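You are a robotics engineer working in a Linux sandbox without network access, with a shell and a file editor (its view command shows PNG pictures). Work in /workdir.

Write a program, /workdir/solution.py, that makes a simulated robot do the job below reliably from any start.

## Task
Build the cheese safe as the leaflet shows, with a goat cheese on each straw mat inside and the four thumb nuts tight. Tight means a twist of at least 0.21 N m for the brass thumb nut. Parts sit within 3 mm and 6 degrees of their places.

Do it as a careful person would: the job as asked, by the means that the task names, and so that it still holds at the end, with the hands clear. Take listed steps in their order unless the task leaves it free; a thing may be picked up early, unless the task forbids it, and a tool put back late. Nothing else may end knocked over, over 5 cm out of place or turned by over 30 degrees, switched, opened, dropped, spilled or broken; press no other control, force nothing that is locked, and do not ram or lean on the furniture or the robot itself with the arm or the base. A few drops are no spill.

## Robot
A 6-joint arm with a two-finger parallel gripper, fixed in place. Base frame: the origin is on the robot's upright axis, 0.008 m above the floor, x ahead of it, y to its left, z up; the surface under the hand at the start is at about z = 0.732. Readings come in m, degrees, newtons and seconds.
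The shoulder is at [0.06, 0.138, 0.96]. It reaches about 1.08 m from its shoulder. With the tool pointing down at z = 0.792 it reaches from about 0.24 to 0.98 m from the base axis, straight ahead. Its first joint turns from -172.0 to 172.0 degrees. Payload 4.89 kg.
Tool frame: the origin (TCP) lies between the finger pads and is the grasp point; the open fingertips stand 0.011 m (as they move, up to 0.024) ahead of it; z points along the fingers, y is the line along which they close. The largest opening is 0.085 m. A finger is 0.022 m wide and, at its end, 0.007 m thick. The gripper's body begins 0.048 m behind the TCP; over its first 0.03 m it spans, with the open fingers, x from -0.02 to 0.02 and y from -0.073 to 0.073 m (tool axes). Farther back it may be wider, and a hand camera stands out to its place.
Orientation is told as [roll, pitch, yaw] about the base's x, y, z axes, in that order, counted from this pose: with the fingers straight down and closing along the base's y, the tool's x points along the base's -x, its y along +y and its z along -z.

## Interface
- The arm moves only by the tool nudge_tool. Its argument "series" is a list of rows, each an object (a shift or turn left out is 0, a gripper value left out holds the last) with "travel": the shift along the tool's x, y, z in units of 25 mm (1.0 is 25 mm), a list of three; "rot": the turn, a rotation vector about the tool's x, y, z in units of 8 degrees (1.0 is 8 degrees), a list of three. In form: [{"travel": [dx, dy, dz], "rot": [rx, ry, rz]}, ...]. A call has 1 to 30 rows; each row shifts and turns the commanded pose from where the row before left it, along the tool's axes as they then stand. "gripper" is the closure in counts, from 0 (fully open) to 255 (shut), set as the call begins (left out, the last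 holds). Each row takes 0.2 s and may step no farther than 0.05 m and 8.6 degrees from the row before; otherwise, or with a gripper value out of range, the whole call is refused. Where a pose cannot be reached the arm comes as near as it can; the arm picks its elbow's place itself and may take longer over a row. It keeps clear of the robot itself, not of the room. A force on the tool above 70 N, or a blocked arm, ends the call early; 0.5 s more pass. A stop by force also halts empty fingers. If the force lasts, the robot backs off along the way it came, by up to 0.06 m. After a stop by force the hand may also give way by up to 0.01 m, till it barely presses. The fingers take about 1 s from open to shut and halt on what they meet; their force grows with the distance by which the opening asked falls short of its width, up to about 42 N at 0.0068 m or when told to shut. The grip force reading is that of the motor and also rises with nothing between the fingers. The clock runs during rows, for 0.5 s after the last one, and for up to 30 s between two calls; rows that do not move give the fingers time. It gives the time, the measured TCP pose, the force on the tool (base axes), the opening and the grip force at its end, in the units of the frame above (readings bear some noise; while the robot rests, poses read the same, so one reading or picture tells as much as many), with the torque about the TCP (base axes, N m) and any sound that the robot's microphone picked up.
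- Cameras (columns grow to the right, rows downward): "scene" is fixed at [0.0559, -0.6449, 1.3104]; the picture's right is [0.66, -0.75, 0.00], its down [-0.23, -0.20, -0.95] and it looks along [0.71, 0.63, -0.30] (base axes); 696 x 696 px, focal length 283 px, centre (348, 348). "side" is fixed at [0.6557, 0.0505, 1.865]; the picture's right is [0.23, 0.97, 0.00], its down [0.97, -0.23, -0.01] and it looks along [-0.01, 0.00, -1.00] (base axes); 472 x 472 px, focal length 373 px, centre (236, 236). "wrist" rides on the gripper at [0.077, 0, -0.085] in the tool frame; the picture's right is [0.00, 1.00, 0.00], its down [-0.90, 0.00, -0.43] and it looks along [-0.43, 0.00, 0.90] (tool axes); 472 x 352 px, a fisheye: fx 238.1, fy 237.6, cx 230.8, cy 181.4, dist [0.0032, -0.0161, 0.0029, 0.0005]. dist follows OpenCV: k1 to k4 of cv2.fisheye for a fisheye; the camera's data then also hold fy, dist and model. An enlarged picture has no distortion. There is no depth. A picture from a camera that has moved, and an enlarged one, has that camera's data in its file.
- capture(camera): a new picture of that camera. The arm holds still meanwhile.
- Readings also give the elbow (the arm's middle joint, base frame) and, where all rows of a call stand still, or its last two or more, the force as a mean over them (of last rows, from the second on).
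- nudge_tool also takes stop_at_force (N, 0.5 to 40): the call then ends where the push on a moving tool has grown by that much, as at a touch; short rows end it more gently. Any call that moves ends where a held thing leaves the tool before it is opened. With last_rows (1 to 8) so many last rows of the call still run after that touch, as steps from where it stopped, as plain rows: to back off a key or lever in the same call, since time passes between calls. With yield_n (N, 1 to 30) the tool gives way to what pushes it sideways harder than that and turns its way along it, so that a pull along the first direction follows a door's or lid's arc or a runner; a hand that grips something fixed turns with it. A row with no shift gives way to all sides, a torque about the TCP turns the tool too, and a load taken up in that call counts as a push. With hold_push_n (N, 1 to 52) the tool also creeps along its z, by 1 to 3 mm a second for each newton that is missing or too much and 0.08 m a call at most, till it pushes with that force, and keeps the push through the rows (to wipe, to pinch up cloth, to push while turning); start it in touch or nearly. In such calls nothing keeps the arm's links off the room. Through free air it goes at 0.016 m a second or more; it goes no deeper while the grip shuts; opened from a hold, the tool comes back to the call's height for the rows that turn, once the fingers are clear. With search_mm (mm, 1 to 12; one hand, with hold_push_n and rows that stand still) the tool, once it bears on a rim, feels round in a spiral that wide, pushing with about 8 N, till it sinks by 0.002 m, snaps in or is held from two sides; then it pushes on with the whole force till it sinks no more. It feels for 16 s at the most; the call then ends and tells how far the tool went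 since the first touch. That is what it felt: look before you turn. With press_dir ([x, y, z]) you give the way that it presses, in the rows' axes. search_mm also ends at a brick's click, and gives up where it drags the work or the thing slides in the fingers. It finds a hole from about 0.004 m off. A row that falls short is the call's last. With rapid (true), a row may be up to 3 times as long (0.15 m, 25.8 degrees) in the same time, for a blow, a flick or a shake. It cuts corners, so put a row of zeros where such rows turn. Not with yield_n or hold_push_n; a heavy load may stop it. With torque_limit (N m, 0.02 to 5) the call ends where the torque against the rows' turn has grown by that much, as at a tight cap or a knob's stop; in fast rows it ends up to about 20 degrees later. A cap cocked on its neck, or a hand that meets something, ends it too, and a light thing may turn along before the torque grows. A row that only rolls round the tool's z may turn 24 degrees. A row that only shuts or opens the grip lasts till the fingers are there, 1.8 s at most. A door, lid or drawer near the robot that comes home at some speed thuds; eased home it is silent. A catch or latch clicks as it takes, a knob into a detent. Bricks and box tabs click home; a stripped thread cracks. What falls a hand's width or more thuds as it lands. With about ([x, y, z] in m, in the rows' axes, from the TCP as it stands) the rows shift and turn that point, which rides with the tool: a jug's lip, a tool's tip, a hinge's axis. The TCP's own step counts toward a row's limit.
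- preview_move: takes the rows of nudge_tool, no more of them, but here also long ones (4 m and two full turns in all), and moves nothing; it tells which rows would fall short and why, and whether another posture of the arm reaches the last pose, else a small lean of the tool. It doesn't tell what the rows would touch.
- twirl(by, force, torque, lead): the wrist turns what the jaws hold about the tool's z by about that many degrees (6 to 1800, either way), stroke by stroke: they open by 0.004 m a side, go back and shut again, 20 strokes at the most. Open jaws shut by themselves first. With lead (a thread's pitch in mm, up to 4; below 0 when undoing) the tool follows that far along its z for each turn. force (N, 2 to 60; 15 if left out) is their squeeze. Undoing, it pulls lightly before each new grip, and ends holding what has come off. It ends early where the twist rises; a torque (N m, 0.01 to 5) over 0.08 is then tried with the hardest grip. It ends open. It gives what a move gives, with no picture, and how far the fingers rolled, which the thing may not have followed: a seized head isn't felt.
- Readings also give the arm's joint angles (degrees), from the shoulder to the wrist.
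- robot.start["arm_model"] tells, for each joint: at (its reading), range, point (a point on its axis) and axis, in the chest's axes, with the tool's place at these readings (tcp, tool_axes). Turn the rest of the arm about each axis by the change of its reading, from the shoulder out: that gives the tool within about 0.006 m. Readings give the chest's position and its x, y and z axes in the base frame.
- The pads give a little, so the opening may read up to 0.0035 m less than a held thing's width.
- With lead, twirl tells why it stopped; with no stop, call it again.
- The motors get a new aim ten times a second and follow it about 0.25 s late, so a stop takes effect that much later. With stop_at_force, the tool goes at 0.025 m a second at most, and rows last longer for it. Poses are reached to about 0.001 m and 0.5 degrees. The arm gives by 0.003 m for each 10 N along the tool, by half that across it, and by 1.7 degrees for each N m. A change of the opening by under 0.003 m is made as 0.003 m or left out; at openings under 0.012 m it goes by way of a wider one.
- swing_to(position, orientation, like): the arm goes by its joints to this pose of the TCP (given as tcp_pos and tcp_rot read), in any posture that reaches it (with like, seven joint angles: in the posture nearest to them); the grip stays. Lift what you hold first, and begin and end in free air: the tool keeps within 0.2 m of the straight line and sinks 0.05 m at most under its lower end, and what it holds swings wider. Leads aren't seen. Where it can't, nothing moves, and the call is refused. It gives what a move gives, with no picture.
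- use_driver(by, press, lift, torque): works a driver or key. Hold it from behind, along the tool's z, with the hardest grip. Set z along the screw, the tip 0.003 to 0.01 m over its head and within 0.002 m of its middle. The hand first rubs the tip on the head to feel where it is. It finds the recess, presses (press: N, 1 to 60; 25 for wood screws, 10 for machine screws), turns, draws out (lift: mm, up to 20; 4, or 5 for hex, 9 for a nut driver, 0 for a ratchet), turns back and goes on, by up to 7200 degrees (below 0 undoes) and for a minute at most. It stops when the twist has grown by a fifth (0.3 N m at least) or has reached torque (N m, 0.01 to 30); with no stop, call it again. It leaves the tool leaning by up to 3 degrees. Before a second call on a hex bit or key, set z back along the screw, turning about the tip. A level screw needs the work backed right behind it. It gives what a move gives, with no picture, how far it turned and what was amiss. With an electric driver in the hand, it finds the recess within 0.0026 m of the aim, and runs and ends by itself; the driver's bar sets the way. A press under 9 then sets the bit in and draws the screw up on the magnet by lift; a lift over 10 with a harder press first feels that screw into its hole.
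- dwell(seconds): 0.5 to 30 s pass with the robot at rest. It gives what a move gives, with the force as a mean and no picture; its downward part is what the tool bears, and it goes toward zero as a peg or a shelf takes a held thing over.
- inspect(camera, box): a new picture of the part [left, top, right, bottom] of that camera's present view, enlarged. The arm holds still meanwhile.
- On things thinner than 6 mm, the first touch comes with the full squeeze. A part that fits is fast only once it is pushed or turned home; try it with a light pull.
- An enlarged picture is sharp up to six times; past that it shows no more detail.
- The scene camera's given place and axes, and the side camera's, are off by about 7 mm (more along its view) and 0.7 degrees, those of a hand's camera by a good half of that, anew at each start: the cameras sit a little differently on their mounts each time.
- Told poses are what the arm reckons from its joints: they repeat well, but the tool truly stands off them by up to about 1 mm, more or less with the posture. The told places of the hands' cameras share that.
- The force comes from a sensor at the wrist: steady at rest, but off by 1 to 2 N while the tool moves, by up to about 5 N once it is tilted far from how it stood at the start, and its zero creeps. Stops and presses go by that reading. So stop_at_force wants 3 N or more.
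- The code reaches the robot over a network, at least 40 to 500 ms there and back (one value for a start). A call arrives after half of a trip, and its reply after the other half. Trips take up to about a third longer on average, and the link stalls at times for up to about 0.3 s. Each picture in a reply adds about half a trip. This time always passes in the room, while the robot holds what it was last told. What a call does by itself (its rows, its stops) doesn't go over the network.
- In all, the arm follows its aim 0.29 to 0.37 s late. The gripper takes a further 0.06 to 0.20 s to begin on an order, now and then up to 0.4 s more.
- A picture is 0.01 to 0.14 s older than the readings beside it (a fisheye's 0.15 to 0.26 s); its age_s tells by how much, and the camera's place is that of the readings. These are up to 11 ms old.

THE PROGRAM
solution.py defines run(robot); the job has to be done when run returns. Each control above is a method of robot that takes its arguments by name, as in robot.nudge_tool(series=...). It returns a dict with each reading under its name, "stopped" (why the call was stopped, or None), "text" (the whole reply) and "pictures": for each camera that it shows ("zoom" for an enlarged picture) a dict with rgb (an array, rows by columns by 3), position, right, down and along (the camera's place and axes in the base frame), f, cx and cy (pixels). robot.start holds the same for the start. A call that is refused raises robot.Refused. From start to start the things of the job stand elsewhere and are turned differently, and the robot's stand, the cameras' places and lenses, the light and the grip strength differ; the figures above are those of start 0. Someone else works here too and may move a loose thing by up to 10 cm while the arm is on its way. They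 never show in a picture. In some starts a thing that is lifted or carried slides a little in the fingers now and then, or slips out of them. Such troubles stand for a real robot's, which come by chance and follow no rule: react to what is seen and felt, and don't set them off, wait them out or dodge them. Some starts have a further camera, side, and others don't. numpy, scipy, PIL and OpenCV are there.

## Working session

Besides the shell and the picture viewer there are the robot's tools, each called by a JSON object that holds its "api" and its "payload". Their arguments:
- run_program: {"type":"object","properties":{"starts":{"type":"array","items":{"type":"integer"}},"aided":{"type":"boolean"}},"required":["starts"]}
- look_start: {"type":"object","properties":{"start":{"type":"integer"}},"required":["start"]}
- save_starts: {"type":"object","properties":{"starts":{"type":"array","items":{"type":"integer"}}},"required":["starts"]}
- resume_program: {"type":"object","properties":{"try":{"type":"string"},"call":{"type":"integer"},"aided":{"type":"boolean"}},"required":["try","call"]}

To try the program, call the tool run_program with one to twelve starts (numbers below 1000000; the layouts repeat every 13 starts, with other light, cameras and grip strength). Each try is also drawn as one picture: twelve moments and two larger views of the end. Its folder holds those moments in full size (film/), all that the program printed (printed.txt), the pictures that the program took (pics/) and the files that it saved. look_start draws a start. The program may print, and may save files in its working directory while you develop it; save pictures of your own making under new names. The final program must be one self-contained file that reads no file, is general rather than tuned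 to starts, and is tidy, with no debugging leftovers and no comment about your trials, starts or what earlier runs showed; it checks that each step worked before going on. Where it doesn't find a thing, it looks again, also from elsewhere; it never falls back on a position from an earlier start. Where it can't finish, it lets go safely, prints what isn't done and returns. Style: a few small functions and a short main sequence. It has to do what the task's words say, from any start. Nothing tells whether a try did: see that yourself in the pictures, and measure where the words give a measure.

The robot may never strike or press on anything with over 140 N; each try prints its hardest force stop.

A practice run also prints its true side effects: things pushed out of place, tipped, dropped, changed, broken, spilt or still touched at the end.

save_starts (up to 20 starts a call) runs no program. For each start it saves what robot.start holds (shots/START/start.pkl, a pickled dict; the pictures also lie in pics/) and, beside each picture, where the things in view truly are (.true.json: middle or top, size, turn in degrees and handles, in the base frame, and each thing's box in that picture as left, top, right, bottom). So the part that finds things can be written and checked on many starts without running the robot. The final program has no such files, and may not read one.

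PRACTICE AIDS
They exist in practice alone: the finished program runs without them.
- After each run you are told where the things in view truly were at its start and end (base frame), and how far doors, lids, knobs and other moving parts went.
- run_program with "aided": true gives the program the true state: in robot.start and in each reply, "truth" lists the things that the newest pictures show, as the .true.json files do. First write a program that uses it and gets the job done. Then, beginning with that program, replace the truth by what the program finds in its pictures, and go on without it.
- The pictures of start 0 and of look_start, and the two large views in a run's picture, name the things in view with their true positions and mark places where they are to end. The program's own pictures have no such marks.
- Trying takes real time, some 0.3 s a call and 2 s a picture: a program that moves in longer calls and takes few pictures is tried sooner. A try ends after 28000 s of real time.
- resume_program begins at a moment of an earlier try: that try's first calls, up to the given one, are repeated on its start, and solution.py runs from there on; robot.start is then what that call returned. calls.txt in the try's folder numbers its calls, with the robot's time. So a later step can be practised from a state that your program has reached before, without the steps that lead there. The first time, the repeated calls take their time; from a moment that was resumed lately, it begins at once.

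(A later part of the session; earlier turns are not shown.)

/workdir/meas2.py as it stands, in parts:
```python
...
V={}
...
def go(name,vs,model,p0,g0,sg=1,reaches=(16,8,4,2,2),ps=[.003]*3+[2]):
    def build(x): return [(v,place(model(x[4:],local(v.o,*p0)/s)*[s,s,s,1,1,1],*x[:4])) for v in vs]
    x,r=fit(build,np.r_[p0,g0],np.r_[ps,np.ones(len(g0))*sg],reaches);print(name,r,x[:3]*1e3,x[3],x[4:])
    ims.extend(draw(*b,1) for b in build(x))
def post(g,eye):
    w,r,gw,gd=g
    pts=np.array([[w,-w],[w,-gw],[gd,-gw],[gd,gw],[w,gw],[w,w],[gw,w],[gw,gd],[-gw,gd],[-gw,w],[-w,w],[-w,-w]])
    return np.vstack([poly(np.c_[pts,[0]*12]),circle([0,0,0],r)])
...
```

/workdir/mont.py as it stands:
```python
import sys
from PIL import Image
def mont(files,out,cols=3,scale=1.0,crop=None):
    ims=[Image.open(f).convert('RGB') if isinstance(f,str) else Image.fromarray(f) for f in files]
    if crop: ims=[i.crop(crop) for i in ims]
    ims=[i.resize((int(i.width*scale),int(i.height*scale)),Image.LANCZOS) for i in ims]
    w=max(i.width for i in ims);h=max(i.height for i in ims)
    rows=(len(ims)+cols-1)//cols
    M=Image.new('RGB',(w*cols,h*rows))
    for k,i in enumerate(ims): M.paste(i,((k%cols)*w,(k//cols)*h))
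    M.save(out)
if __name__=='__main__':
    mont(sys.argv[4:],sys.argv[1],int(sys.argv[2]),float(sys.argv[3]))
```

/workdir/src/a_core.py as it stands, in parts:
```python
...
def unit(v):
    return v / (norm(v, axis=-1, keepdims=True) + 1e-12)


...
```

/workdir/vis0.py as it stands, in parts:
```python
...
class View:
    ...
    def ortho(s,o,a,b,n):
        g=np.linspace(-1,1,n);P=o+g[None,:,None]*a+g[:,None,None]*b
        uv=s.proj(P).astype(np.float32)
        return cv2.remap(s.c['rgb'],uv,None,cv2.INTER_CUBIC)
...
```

{"api": "run_program", "payload": {"starts": [0,1,2,5,6,11]}}

```text
start 0: the program ran to its end; ended at 58 s after 30 calls; force stops 0; side effects: none; picture: runs/010_start0/film.png
truly, at the start (base frame, m): grooved post middle [0.694, 0.184, 0.783], turned -77.0 degrees; grooved post middle [0.644, 0.23, 0.783], turned 15.0 degrees; grooved post middle [0.799, 0.265, 0.783], turned 162.0 degrees; grooved post middle [0.674, 0.327, 0.783], turned 65.0 degrees; short mesh panel middle [0.853, 0.19, 0.79], turned -87.0 degrees; short mesh panel middle [0.893, 0.192, 0.79], turned -87.0 degrees; long mesh panel middle [0.932, 0.194, 0.79], turned -87.0 degrees; long mesh panel middle [0.971, 0.196, 0.79], turned -87.0 degrees; round goat cheese middle [0.657, -0.241, 0.754], turned 119.0 degrees; round goat cheese middle [0.531, -0.236, 0.746], turned -97.0 degrees; cheese safe roof middle [0.834, -0.308, 0.75], turned 170.0 degrees; brass thumb nut middle [0.515, -0.056, 0.739], turned 79.0 degrees; brass thumb nut middle [0.597, 0.088, 0.739], turned 79.0 degrees; brass thumb nut middle [0.952, -0.068, 0.739], turned 68.0 degrees; brass thumb nut middle [0.959, 0.062, 0.739], turned -148.0 degrees; cheese safe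 base middle [0.793, -0.016, 0.8], turned -103.0 degrees
truly, at the end (base frame, m): grooved post middle [0.694, 0.184, 0.783], turned -77.0 degrees; grooved post middle [0.644, 0.23, 0.783], turned 15.0 degrees; grooved post middle [0.799, 0.265, 0.783], turned 162.0 degrees; grooved post middle [0.674, 0.327, 0.783], turned 65.0 degrees; short mesh panel middle [0.853, 0.19, 0.79], turned -87.0 degrees; short mesh panel middle [0.893, 0.192, 0.79], turned -87.0 degrees; long mesh panel middle [0.932, 0.194, 0.79], turned -87.0 degrees; long mesh panel middle [0.971, 0.196, 0.79], turned -87.0 degrees; round goat cheese middle [0.657, -0.241, 0.754], turned 119.0 degrees; round goat cheese middle [0.531, -0.236, 0.746], turned -97.0 degrees; cheese safe roof middle [0.834, -0.308, 0.75], turned 170.0 degrees; brass thumb nut middle [0.515, -0.056, 0.739], turned 79.0 degrees; brass thumb nut middle [0.597, 0.088, 0.739], turned 79.0 degrees; brass thumb nut middle [0.952, -0.068, 0.739], turned 68.0 degrees; brass thumb nut middle [0.959, 0.062, 0.739], turned -148.0 degrees; panel stand middle [0.912, 0.193, 0.744], turned -87.0 degrees
  [call 1 nudge_tool t=2.8] None ["joints allow a turn about the tool's z of: [170.0, -170.0]"]
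(788.5 -7.5 755.0 | 0.0 0.0 -103.4)
  [call 3 nudge_tool t=7.2] None ["joints allow a turn about the tool's z of: [170.0, -170.0]"]
  [call 5 nudge_tool t=11.9] None ["joints allow a turn about the tool's z of: [80.0, -260.0]"]
  [call 7 nudge_tool t=15.2] None ["joints allow a turn about the tool's z of: [80.0, -260.0]"]
  [call 9 nudge_tool t=19.7] None ["joints allow a turn about the tool's z of: [180.0, -160.0]"]
  [call 11 nudge_tool t=23.1] None ["joints allow a turn about the tool's z of: [170.0, -170.0]"]
  [call 13 nudge_tool t=26.4] None ["joints allow a turn about the tool's z of: [160.0, -180.0]"]
  [call 15 nudge_tool t=30.9] None ["joints allow a turn about the tool's z of: [260.0, -80.0]"]
  [call 17 nudge_tool t=34.2] None ["joints allow a turn about the tool's z of: [260.0, -80.0]"]
(791.4 -15.6 748.0 | -0.2 0.1 -103.2) 0.9508733624454149 0.0009341010598525092 (-0.3 -0.0 -7.2 | 0.0 -0.3 0.2)
  [call 19 nudge_tool t=39.6] None ["joints allow a turn about the tool's z of: [170.0, -170.0]"]
  [call 21 nudge_tool t=43.1] None ["joints allow a turn about the tool's z of: [170.0, -170.0]"]
  [call 23 nudge_tool t=47.0] None ["joints allow a turn about the tool's z of: [170.0, -170.0]"]
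  [call 25 nudge_tool t=50.7] None ["joints allow a turn about the tool's z of: [170.0, -170.0]"]
  [call 27 nudge_tool t=54.6] None ["joints allow a turn about the tool's z of: [170.0, -170.0]"]
  [call 29 nudge_tool t=58.1] None ["joints allow a turn about the tool's z of: [170.0, -170.0]"]
58.1

start 1: the program ran to its end; ended at 55 s after 30 calls; force stops 0; side effects: none; picture: runs/010_start1/film.png
truly, at the start (base frame, m): grooved post middle [0.496, 0.201, 0.798], turned -133.0 degrees; grooved post middle [0.701, 0.247, 0.798], turned -44.0 degrees; grooved post middle [0.649, 0.325, 0.798], turned 151.0 degrees; grooved post middle [0.547, 0.348, 0.798], turned 116.0 degrees; short mesh panel middle [0.824, 0.337, 0.806], turned -129.0 degrees; short mesh panel middle [0.857, 0.31, 0.806], turned -129.0 degrees; long mesh panel middle [0.89, 0.284, 0.806], turned -129.0 degrees; long mesh panel middle [0.923, 0.257, 0.806], turned -129.0 degrees; round goat cheese middle [0.89, 0.094, 0.759], turned 94.0 degrees; round goat cheese middle [0.433, -0.142, 0.759], turned -67.0 degrees; cheese safe roof middle [0.742, -0.191, 0.763], turned 152.0 degrees; brass thumb nut middle [0.478, 0.373, 0.751], turned 109.0 degrees; brass thumb nut middle [0.548, 0.281, 0.751], turned -64.0 degrees; brass thumb nut middle [0.801, 0.029, 0.751], turned -78.0 degrees; brass thumb nut middle [0.448, 0.1, 0.751], turned 158.0 degrees; cheese slate middle [0.545, -0.093, 0.746], turned -103.0 degrees
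truly, at the end (base frame, m): grooved post middle [0.496, 0.201, 0.798], turned -133.0 degrees; grooved post middle [0.701, 0.247, 0.798], turned -44.0 degrees; grooved post middle [0.649, 0.325, 0.798], turned 151.0 degrees; grooved post middle [0.547, 0.348, 0.798], turned 116.0 degrees; short mesh panel middle [0.824, 0.337, 0.806], turned -129.0 degrees; short mesh panel middle [0.857, 0.31, 0.806], turned -129.0 degrees; long mesh panel middle [0.89, 0.284, 0.806], turned -129.0 degrees; long mesh panel middle [0.923, 0.257, 0.806], turned -129.0 degrees; round goat cheese middle [0.89, 0.094, 0.759], turned 94.0 degrees; round goat cheese middle [0.433, -0.142, 0.759], turned -67.0 degrees; cheese safe roof middle [0.742, -0.191, 0.763], turned 152.0 degrees; brass thumb nut middle [0.478, 0.373, 0.751], turned 109.0 degrees; brass thumb nut middle [0.548, 0.281, 0.751], turned -64.0 degrees; brass thumb nut middle [0.801, 0.029, 0.751], turned -78.0 degrees; brass thumb nut middle [0.448, 0.1, 0.751], turned 158.0 degrees
  [call 1 nudge_tool t=2.9] None ["joints allow a turn about the tool's z of: [170.0, -170.0]"]
(676.5 99.7 755.0 | 0.0 0.0 -102.5)
  [call 3 nudge_tool t=6.5] None ["joints allow a turn about the tool's z of: [170.0, -170.0]"]
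  [call 5 nudge_tool t=10.9] None ["joints allow a turn about the tool's z of: [90.0, -260.0]"]
  [call 7 nudge_tool t=14.0] None ["joints allow a turn about the tool's z of: [80.0, -260.0]"]
  [call 9 nudge_tool t=18.3] None ["joints allow a turn about the tool's z of: [180.0, -160.0]"]
  [call 11 nudge_tool t=21.4] None ["joints allow a turn about the tool's z of: [180.0, -170.0]"]
  [call 13 nudge_tool t=24.4] None ["joints allow a turn about the tool's z of: [160.0, -180.0]"]
  [call 15 nudge_tool t=28.7] None ["joints allow a turn about the tool's z of: [260.0, -90.0]"]
  [call 17 nudge_tool t=31.8] None ["joints allow a turn about the tool's z of: [260.0, -80.0]"]
(675.7 96.6 760.9 | -0.1 -0.2 -102.9) 0.9381818181818182 0.001008804601330971 (-2.8 1.4 1.4 | 0.1 -0.2 0.0)
  [call 19 nudge_tool t=37.3] None ["joints allow a turn about the tool's z of: [170.0, -170.0]"]
  [call 21 nudge_tool t=40.8] None ["joints allow a turn about the tool's z of: [170.0, -170.0]"]
  [call 23 nudge_tool t=44.5] None ["joints allow a turn about the tool's z of: [170.0, -170.0]"]
  [call 25 nudge_tool t=48.0] None ["joints allow a turn about the tool's z of: [170.0, -170.0]"]
  [call 27 nudge_tool t=51.6] None ["joints allow a turn about the tool's z of: [170.0, -170.0]"]
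  [call 29 nudge_tool t=55.1] None ["joints allow a turn about the tool's z of: [170.0, -170.0]"]
55.1

start 2: the program ran to its end; ended at 60 s after 30 calls; force stops 0; side effects: none; picture: runs/010_start2/film.png
truly, at the start (base frame, m): grooved post middle [0.487, 0.536, 0.798], turned -95.0 degrees; grooved post middle [0.398, 0.589, 0.798], turned 29.0 degrees; grooved post middle [0.326, 0.537, 0.798], turned -147.0 degrees; grooved post middle [0.542, 0.787, 0.798], turned 89.0 degrees; short mesh panel middle [0.574, 0.593, 0.805], turned -64.0 degrees; short mesh panel middle [0.61, 0.611, 0.805], turned -64.0 degrees; long mesh panel middle [0.647, 0.629, 0.805], turned -64.0 degrees; long mesh panel middle [0.684, 0.648, 0.805], turned -64.0 degrees; round goat cheese middle [0.397, 0.408, 0.759], turned -149.0 degrees; round goat cheese middle [0.386, 0.16, 0.759], turned 16.0 degrees; cheese safe roof middle [0.758, 0.14, 0.763], turned -157.0 degrees; brass thumb nut middle [0.268, 0.528, 0.752], turned 138.0 degrees; brass thumb nut middle [0.412, 0.497, 0.752], turned 109.0 degrees; brass thumb nut middle [0.733, 0.431, 0.752], turned 50.0 degrees; brass thumb nut middle [0.812, 0.436, 0.752], turned -27.0 degrees
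truly, at the end (base frame, m): grooved post middle [0.487, 0.536, 0.798], turned -95.0 degrees; grooved post middle [0.398, 0.589, 0.798], turned 29.0 degrees; grooved post middle [0.326, 0.537, 0.798], turned -147.0 degrees; grooved post middle [0.542, 0.787, 0.798], turned 89.0 degrees; short mesh panel middle [0.574, 0.593, 0.805], turned -64.0 degrees; short mesh panel middle [0.61, 0.611, 0.805], turned -64.0 degrees; long mesh panel middle [0.647, 0.629, 0.805], turned -64.0 degrees; long mesh panel middle [0.684, 0.648, 0.805], turned -64.0 degrees; round goat cheese middle [0.397, 0.408, 0.759], turned -149.0 degrees; round goat cheese middle [0.386, 0.16, 0.759], turned 16.0 degrees; cheese safe roof middle [0.758, 0.14, 0.763], turned -157.0 degrees; brass thumb nut middle [0.268, 0.528, 0.752], turned 138.0 degrees; brass thumb nut middle [0.412, 0.497, 0.752], turned 109.0 degrees; brass thumb nut middle [0.733, 0.431, 0.752], turned 50.0 degrees; brass thumb nut middle [0.812, 0.436, 0.752], turned -27.0 degrees; panel stand middle [0.629, 0.62, 0.756], turned -64.0 degrees
  [call 1 nudge_tool t=5.0] None ["joints allow a turn about the tool's z of: [170.0, -170.0]"]
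(569.8 398.5 755.0 | 0.0 0.0 -83.6)
  [call 3 nudge_tool t=9.2] None ["joints allow a turn about the tool's z of: [170.0, -170.0]"]
  [call 5 nudge_tool t=13.8] None ["joints allow a turn about the tool's z of: [90.0, -260.0]"]
  [call 7 nudge_tool t=17.1] None ["joints allow a turn about the tool's z of: [80.0, -260.0]"]
  [call 9 nudge_tool t=21.5] None ["joints allow a turn about the tool's z of: [180.0, -160.0]"]
  [call 11 nudge_tool t=24.7] None ["joints allow a turn about the tool's z of: [180.0, -170.0]"]
  [call 13 nudge_tool t=27.9] None ["joints allow a turn about the tool's z of: [160.0, -180.0]"]
  [call 15 nudge_tool t=32.5] None ["joints allow a turn about the tool's z of: [260.0, -80.0]"]
  [call 17 nudge_tool t=35.7] None ["joints allow a turn about the tool's z of: [260.0, -80.0]"]
(577.0 391.1 761.1 | 0.1 0.0 -83.4) 0.9544979079497908 0.0009808349349710076 (-0.8 3.6 5.8 | -0.3 -0.1 -0.1)
  [call 19 nudge_tool t=41.7] None ["joints allow a turn about the tool's z of: [170.0, -170.0]"]
  [call 21 nudge_tool t=45.3] None ["joints allow a turn about the tool's z of: [170.0, -170.0]"]
  [call 23 nudge_tool t=49.1] None ["joints allow a turn about the tool's z of: [170.0, -170.0]"]
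  [call 25 nudge_tool t=52.8] None ["joints allow a turn about the tool's z of: [170.0, -170.0]"]
  [call 27 nudge_tool t=56.4] None ["joints allow a turn about the tool's z of: [170.0, -170.0]"]
  [call 29 nudge_tool t=59.9] None ["joints allow a turn about the tool's z of: [170.0, -170.0]"]
59.9

start 5: the program ran to its end; ended at 61 s after 30 calls; force stops 0; side effects: none; picture: runs/010_start5/film.png
truly, at the start (base frame, m): grooved post middle [0.729, 0.148, 0.797], turned -101.0 degrees; grooved post middle [0.65, 0.213, 0.797], turned -39.0 degrees; grooved post middle [0.802, 0.172, 0.797], turned 161.0 degrees; grooved post middle [0.767, 0.392, 0.797], turned 78.0 degrees; short mesh panel middle [0.898, 0.252, 0.804], turned -123.0 degrees; short mesh panel middle [0.933, 0.229, 0.804], turned -123.0 degrees; long mesh panel middle [0.967, 0.206, 0.804], turned -123.0 degrees; long mesh panel middle [1.002, 0.184, 0.804], turned -123.0 degrees; round goat cheese middle [0.589, 0.132, 0.758], turned 31.0 degrees; round goat cheese middle [0.529, 0.002, 0.758], turned -151.0 degrees; cheese safe roof middle [0.877, -0.284, 0.762], turned -92.0 degrees; brass thumb nut middle [0.915, -0.123, 0.751], turned -169.0 degrees; brass thumb nut middle [0.634, 0.295, 0.751], turned 171.0 degrees; brass thumb nut middle [0.776, 0.258, 0.751], turned -115.0 degrees; brass thumb nut middle [0.546, -0.196, 0.751], turned 80.0 degrees; cheese slate middle [0.635, -0.194, 0.746], turned 77.0 degrees
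truly, at the end (base frame, m): grooved post middle [0.729, 0.148, 0.797], turned -101.0 degrees; grooved post middle [0.65, 0.213, 0.797], turned -39.0 degrees; grooved post middle [0.802, 0.172, 0.797], turned 161.0 degrees; grooved post middle [0.767, 0.392, 0.797], turned 78.0 degrees; short mesh panel middle [0.898, 0.252, 0.804], turned -123.0 degrees; short mesh panel middle [0.933, 0.229, 0.804], turned -123.0 degrees; long mesh panel middle [0.967, 0.206, 0.804], turned -123.0 degrees; long mesh panel middle [1.002, 0.184, 0.804], turned -123.0 degrees; round goat cheese middle [0.589, 0.132, 0.758], turned 31.0 degrees; round goat cheese middle [0.529, 0.002, 0.758], turned -151.0 degrees; cheese safe roof middle [0.877, -0.284, 0.762], turned -92.0 degrees; brass thumb nut middle [0.915, -0.123, 0.751], turned -169.0 degrees; brass thumb nut middle [0.634, 0.295, 0.751], turned 171.0 degrees; brass thumb nut middle [0.776, 0.258, 0.751], turned -115.0 degrees; brass thumb nut middle [0.546, -0.196, 0.751], turned 80.0 degrees
  [call 1 nudge_tool t=4.0] None ["joints allow a turn about the tool's z of: [170.0, -170.0]"]
(773.8 -7.5 755.0 | 0.0 0.0 -103.1)
  [call 3 nudge_tool t=8.4] None ["joints allow a turn about the tool's z of: [170.0, -170.0]"]
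  [call 5 nudge_tool t=13.2] None ["joints allow a turn about the tool's z of: [80.0, -260.0]"]
  [call 7 nudge_tool t=16.6] None ["joints allow a turn about the tool's z of: [80.0, -260.0]"]
  [call 9 nudge_tool t=21.3] None ["joints allow a turn about the tool's z of: [180.0, -160.0]"]
  [call 11 nudge_tool t=24.7] None ["joints allow a turn about the tool's z of: [170.0, -170.0]"]
  [call 13 nudge_tool t=28.1] None ["joints allow a turn about the tool's z of: [160.0, -180.0]"]
  [call 15 nudge_tool t=32.7] None ["joints allow a turn about the tool's z of: [260.0, -80.0]"]
  [call 17 nudge_tool t=36.1] None ["joints allow a turn about the tool's z of: [260.0, -80.0]"]
(767.9 -3.8 760.0 | -0.1 0.1 -103.3) 0.9229525862068966 0.0009883710472823805 (0.1 2.7 -2.3 | 0.7 0.3 -0.0)
  [call 19 nudge_tool t=41.5] None ["joints allow a turn about the tool's z of: [170.0, -170.0]"]
  [call 21 nudge_tool t=45.1] None ["joints allow a turn about the tool's z of: [170.0, -170.0]"]
  [call 23 nudge_tool t=49.1] None ["joints allow a turn about the tool's z of: [170.0, -170.0]"]
  [call 25 nudge_tool t=53.0] None ["joints allow a turn about the tool's z of: [170.0, -170.0]"]
  [call 27 nudge_tool t=57.0] None ["joints allow a turn about the tool's z of: [170.0, -170.0]"]
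  [call 29 nudge_tool t=60.6] None ["joints allow a turn about the tool's z of: [170.0, -170.0]"]
60.6

start 6: the program ran to its end; ended at 61 s after 30 calls; force stops 0; side effects: none; picture: runs/010_start6/film.png
truly, at the start (base frame, m): grooved post middle [0.526, 0.13, 0.799], turned -135.0 degrees; grooved post middle [0.606, 0.253, 0.799], turned -10.0 degrees; grooved post middle [0.523, 0.368, 0.799], turned 139.0 degrees; grooved post middle [0.629, 0.394, 0.799], turned 62.0 degrees; short mesh panel middle [0.696, 0.327, 0.806], turned -105.0 degrees; short mesh panel middle [0.738, 0.316, 0.806], turned -105.0 degrees; long mesh panel middle [0.781, 0.304, 0.806], turned -105.0 degrees; long mesh panel middle [0.823, 0.292, 0.806], turned -105.0 degrees; round goat cheese middle [0.864, 0.035, 0.758], turned 144.0 degrees; round goat cheese middle [0.447, -0.235, 0.758], turned -150.0 degrees; cheese safe roof middle [0.742, -0.26, 0.762], turned 159.0 degrees; brass thumb nut middle [0.865, 0.226, 0.75], turned 141.0 degrees; brass thumb nut middle [0.493, 0.201, 0.75], turned 125.0 degrees; brass thumb nut middle [0.486, -0.066, 0.75], turned 4.0 degrees; brass thumb nut middle [0.573, 0.183, 0.75], turned 79.0 degrees
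truly, at the end (base frame, m): grooved post middle [0.526, 0.13, 0.799], turned -135.0 degrees; grooved post middle [0.606, 0.253, 0.799], turned -10.0 degrees; grooved post middle [0.523, 0.368, 0.799], turned 139.0 degrees; grooved post middle [0.629, 0.394, 0.799], turned 62.0 degrees; short mesh panel middle [0.696, 0.327, 0.806], turned -105.0 degrees; short mesh panel middle [0.738, 0.316, 0.806], turned -105.0 degrees; long mesh panel middle [0.781, 0.304, 0.806], turned -105.0 degrees; long mesh panel middle [0.823, 0.292, 0.806], turned -105.0 degrees; round goat cheese middle [0.864, 0.035, 0.758], turned 144.0 degrees; round goat cheese middle [0.447, -0.235, 0.758], turned -150.0 degrees; cheese safe roof middle [0.742, -0.26, 0.762], turned 159.0 degrees; brass thumb nut middle [0.865, 0.226, 0.75], turned 141.0 degrees; brass thumb nut middle [0.493, 0.201, 0.75], turned 125.0 degrees; brass thumb nut middle [0.486, -0.066, 0.75], turned 4.0 degrees; brass thumb nut middle [0.573, 0.183, 0.75], turned 79.0 degrees; panel stand middle [0.76, 0.31, 0.755], turned -105.0 degrees
  [call 1 nudge_tool t=4.4] None ["joints allow a turn about the tool's z of: [170.0, -170.0]"]
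(680.6 56.4 755.0 | 0.0 0.0 -104.4)
  [call 3 nudge_tool t=8.5] None ["joints allow a turn about the tool's z of: [170.0, -170.0]"]
  [call 5 nudge_tool t=13.2] None ["joints allow a turn about the tool's z of: [90.0, -260.0]"]
  [call 7 nudge_tool t=16.6] None ["joints allow a turn about the tool's z of: [80.0, -260.0]"]
  [call 9 nudge_tool t=21.2] None ["joints allow a turn about the tool's z of: [180.0, -160.0]"]
  [call 11 nudge_tool t=24.5] None ["joints allow a turn about the tool's z of: [180.0, -170.0]"]
  [call 13 nudge_tool t=27.8] None ["joints allow a turn about the tool's z of: [160.0, -180.0]"]
  [call 15 nudge_tool t=32.4] None ["joints allow a turn about the tool's z of: [260.0, -90.0]"]
  [call 17 nudge_tool t=35.7] None ["joints allow a turn about the tool's z of: [260.0, -80.0]"]
(676.6 60.5 759.7 | -0.1 -0.1 -104.2) 0.9554973821989529 0.0010468568350718228 (3.5 -2.8 2.0 | 0.1 0.0 -0.4)
  [call 19 nudge_tool t=41.5] None ["joints allow a turn about the tool's z of: [170.0, -170.0]"]
  [call 21 nudge_tool t=45.2] None ["joints allow a turn about the tool's z of: [170.0, -170.0]"]
  [call 23 nudge_tool t=49.2] None ["joints allow a turn about the tool's z of: [170.0, -170.0]"]
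  [call 25 nudge_tool t=52.9] None ["joints allow a turn about the tool's z of: [170.0, -170.0]"]
  [call 27 nudge_tool t=56.9] None ["joints allow a turn about the tool's z of: [170.0, -170.0]"]
  [call 29 nudge_tool t=60.6] None ["joints allow a turn about the tool's z of: [170.0, -170.0]"]
60.6

start 11: the program ran to its end; ended at 60 s after 30 calls; force stops 0; side effects: none; picture: runs/010_start11/film.png
truly, at the start (base frame, m): grooved post middle [0.705, 0.322, 0.791], turned -84.0 degrees; grooved post middle [0.619, 0.316, 0.791], turned 16.0 degrees; grooved post middle [0.563, 0.325, 0.791], turned -161.0 degrees; grooved post middle [0.725, 0.41, 0.791], turned 68.0 degrees; short mesh panel middle [0.804, 0.297, 0.799], turned -95.0 degrees; short mesh panel middle [0.847, 0.293, 0.799], turned -95.0 degrees; long mesh panel middle [0.89, 0.29, 0.799], turned -95.0 degrees; long mesh panel middle [0.933, 0.286, 0.799], turned -95.0 degrees; round goat cheese middle [0.497, 0.055, 0.751], turned 178.0 degrees; round goat cheese middle [0.644, -0.119, 0.758], turned 109.0 degrees; cheese safe roof middle [0.893, -0.217, 0.755], turned 161.0 degrees; brass thumb nut middle [0.575, 0.017, 0.743], turned 103.0 degrees; brass thumb nut middle [0.458, 0.244, 0.743], turned 13.0 degrees; brass thumb nut middle [0.702, 0.271, 0.743], turned 157.0 degrees; brass thumb nut middle [0.667, -0.234, 0.743], turned 117.0 degrees
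truly, at the end (base frame, m): grooved post middle [0.705, 0.322, 0.791], turned -84.0 degrees; grooved post middle [0.619, 0.316, 0.791], turned 16.0 degrees; grooved post middle [0.563, 0.325, 0.791], turned -161.0 degrees; grooved post middle [0.725, 0.41, 0.791], turned 68.0 degrees; short mesh panel middle [0.804, 0.297, 0.799], turned -95.0 degrees; short mesh panel middle [0.847, 0.293, 0.799], turned -95.0 degrees; long mesh panel middle [0.89, 0.29, 0.799], turned -95.0 degrees; long mesh panel middle [0.933, 0.286, 0.799], turned -95.0 degrees; round goat cheese middle [0.497, 0.055, 0.751], turned 178.0 degrees; round goat cheese middle [0.644, -0.119, 0.758], turned 109.0 degrees; cheese safe roof middle [0.893, -0.217, 0.755], turned 161.0 degrees; brass thumb nut middle [0.575, 0.017, 0.743], turned 103.0 degrees; brass thumb nut middle [0.458, 0.244, 0.743], turned 13.0 degrees; brass thumb nut middle [0.702, 0.271, 0.743], turned 157.0 degrees; brass thumb nut middle [0.667, -0.234, 0.743], turned 117.0 degrees; panel stand middle [0.868, 0.291, 0.748], turned -95.0 degrees
  [call 1 nudge_tool t=3.9] None ["joints allow a turn about the tool's z of: [170.0, -170.0]"]
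(744.9 92.7 755.0 | 0.0 0.0 -93.7)
  [call 3 nudge_tool t=7.9] None ["joints allow a turn about the tool's z of: [170.0, -170.0]"]
  [call 5 nudge_tool t=12.7] None ["joints allow a turn about the tool's z of: [80.0, -260.0]"]
  [call 7 nudge_tool t=16.0] None ["joints allow a turn about the tool's z of: [80.0, -260.0]"]
  [call 9 nudge_tool t=20.5] None ["joints allow a turn about the tool's z of: [180.0, -160.0]"]
  [call 11 nudge_tool t=23.9] None ["joints allow a turn about the tool's z of: [170.0, -170.0]"]
  [call 13 nudge_tool t=27.2] None ["joints allow a turn about the tool's z of: [160.0, -180.0]"]
  [call 15 nudge_tool t=31.7] None ["joints allow a turn about the tool's z of: [260.0, -80.0]"]
  [call 17 nudge_tool t=35.1] None ["joints allow a turn about the tool's z of: [260.0, -80.0]"]
(743.3 91.0 753.0 | -0.1 0.0 -94.1) 0.94225580140313 0.0010290313106666173 (-2.4 -3.4 6.9 | -0.0 0.1 -0.0)
  [call 19 nudge_tool t=40.8] None ["joints allow a turn about the tool's z of: [170.0, -170.0]"]
  [call 21 nudge_tool t=44.6] None ["joints allow a turn about the tool's z of: [170.0, -170.0]"]
  [call 23 nudge_tool t=48.5] None ["joints allow a turn about the tool's z of: [170.0, -170.0]"]
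  [call 25 nudge_tool t=52.2] None ["joints allow a turn about the tool's z of: [170.0, -170.0]"]
  [call 27 nudge_tool t=56.2] None ["joints allow a turn about the tool's z of: [170.0, -170.0]"]
  [call 29 nudge_tool t=59.7] None ["joints allow a turn about the tool's z of: [170.0, -170.0]"]
59.7
```

```bash
cd /workdir; python3 mont.py pics/a.png 7 0.55 $(for s in 0 1 2 5 6 11; do ls runs/010_start$s/pics/*zoom.png | sed -n '1p;10,15p'; done)
```

```text
(no output)
```

View /workdir/pics/a.png

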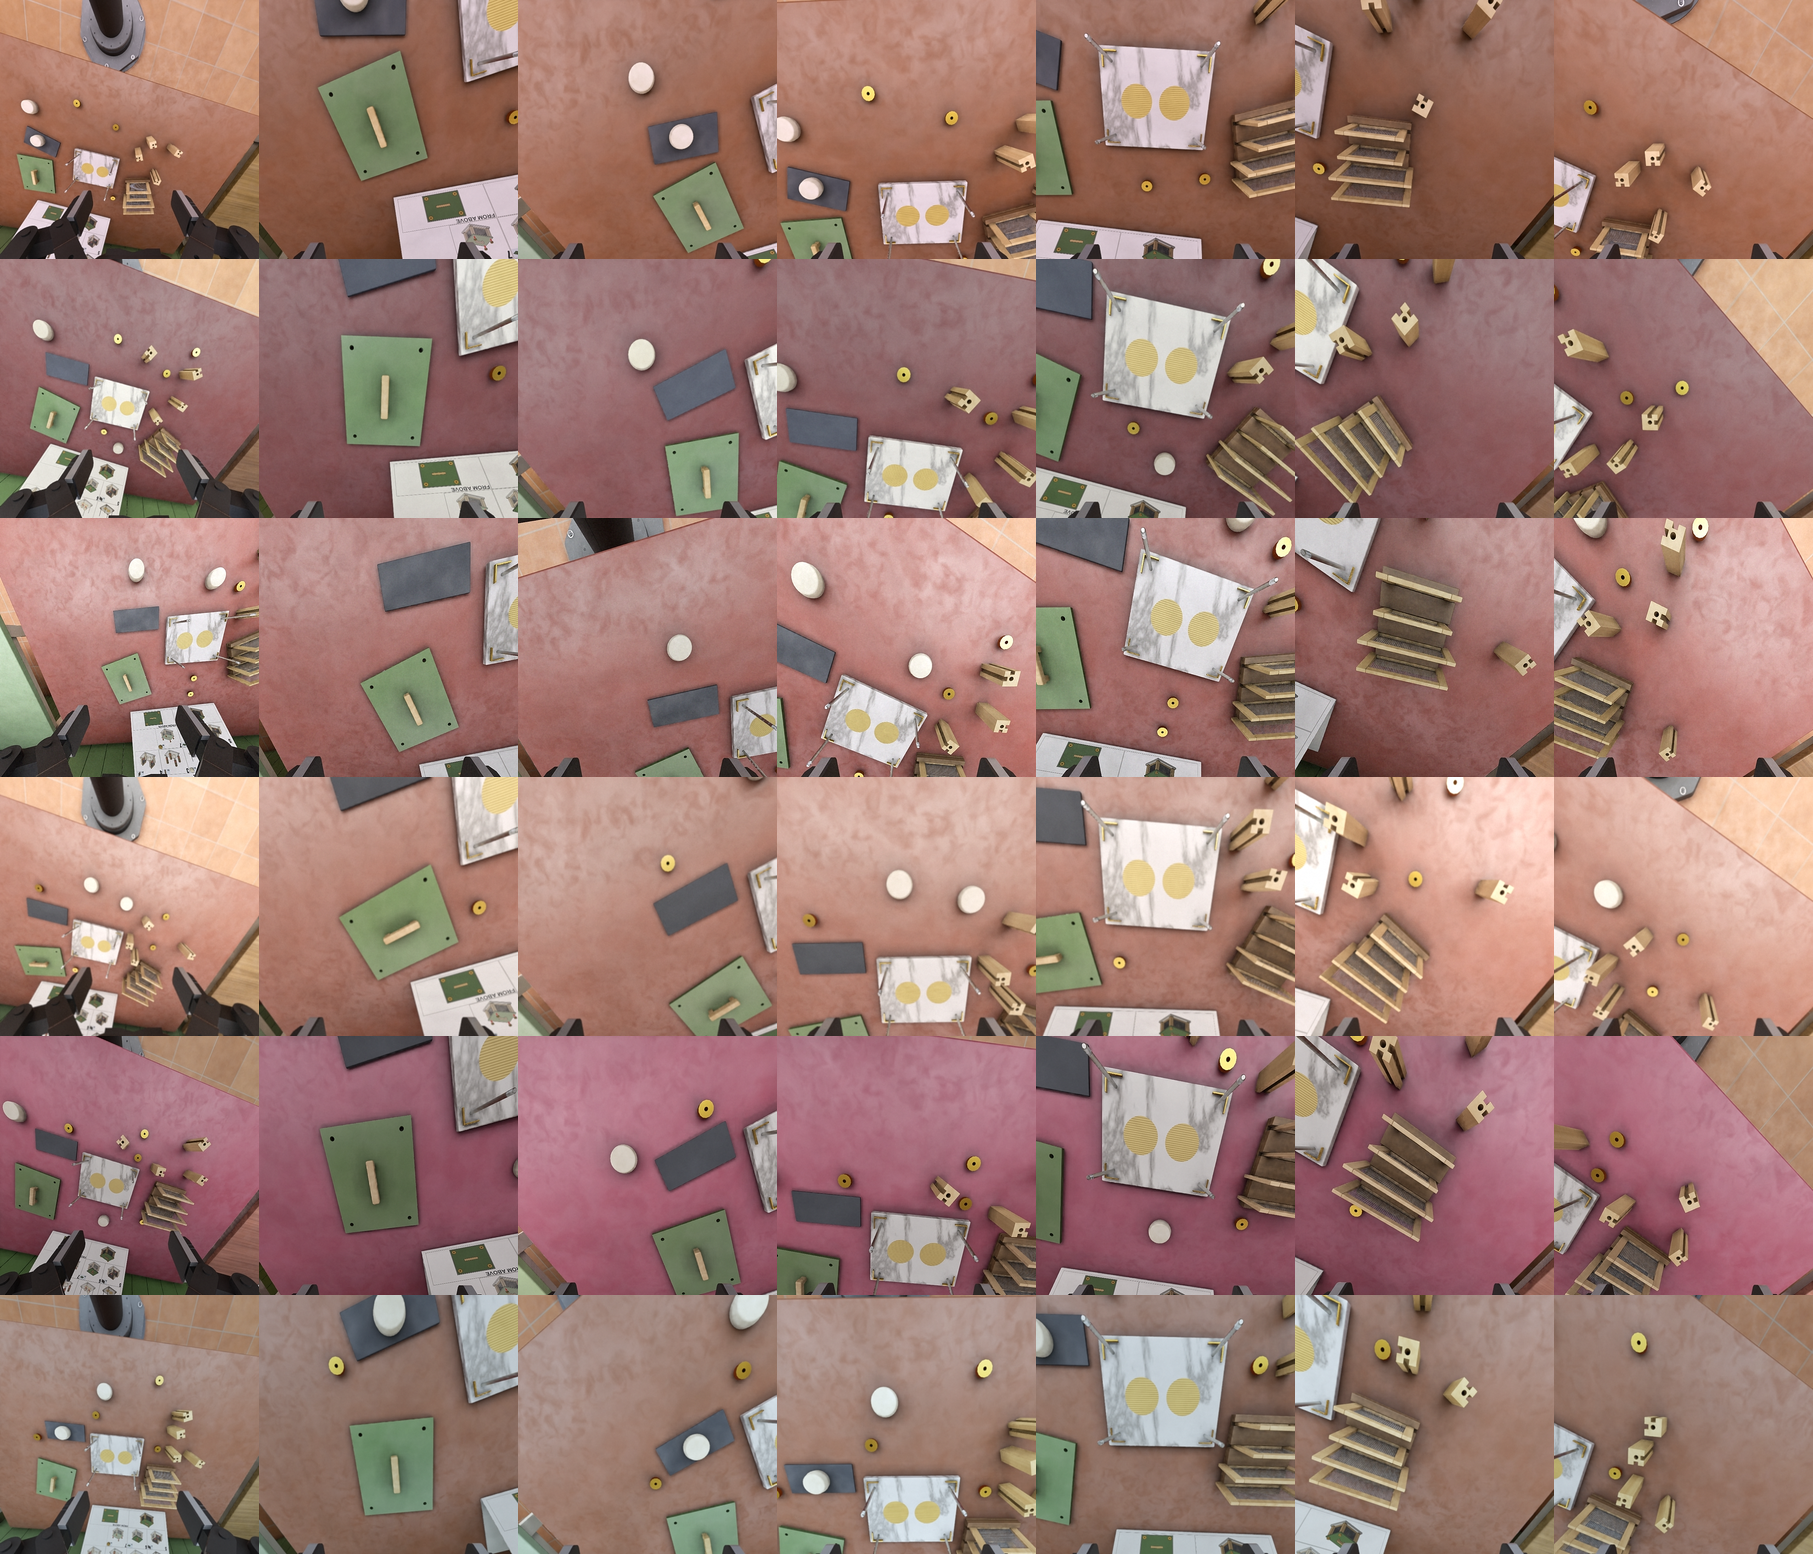

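```bash
cd /workdir; cat > meas3.py <<'E'
exec(open('meas2.py').read().split("def post(")[0])
def cheese(g,eye):
    r0,r1,z1,r2=g
    z=np.array([0,-z1,-16,z1-32,-32]);r=np.array([r0,r1,r2,r1,r0])
    a=np.linspace(0,2*np.pi,60,endpoint=False)
    ray=unit(np.array([0,0,-16])-eye);u=unit(np.cross(ray,[1,.3,.1]));T=np.outer(np.cos(a),u)+np.outer(np.sin(a),np.cross(ray,u))
    P=np.array([0,0,-16.])
    for k in range(3):
        n=unit(np.cross(T,P-eye));i=np.argmax(np.outer(np.hypot(n[:,0],n[:,1]),r)+np.outer(n[:,2],z),1)
        P=np.c_[unit(n[:,:2])*r[i,None],z[i]]
    return np.c_[P,T]
go('cheese',V['cheese'],cheese,[.386,.0425,.7702,0],[22,24,2,25.3],sg=1,ps=[.003,.003,.0002,.1])
v=V['nut'][1];R=Rot.from_euler('z',45,degrees=True).as_matrix();ims.append(v.ortho(np.array([.4292,.35634,.7553]),R[:,1]*.02*s,-R[:,2]*.02*s,401))
v=V['panel'][2];R=Rot.from_euler('z',-75.63,degrees=True).as_matrix();ims.append(v.ortho(np.array([.63624,.53754,.8541-.05*s])-R[:,1]*.066*s,R[:,0]*.1*s,-R[:,2]*.1*s,401))
v=V['roof'][2];R=Rot.from_euler('z',38,degrees=True).as_matrix();ims.append(v.ortho(np.array([.74087,-.05963,.74826])-R[:,1]*.007*s,R[:,0]*.05*s,-R[:,2]*.05*s,401))
mont(ims,'pics/a.png',5,.8)
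E
python3 meas3.py; python3 - <<'E'
from PIL import Image
im=Image.open('/workdir/runs/009_start0/film.png');print(im.size)
import glob
print([Image.open(f).size for f in glob.glob('/workdir/runs/009_start0/film/*')][:2])
E
```

```text
cheese 0.431 [386.347  42.147 769.766] 0.0008184187200799012 [21.045 23.403  2.496 25.146]
(1280, 1000)
[(640, 400), (640, 400)]
```

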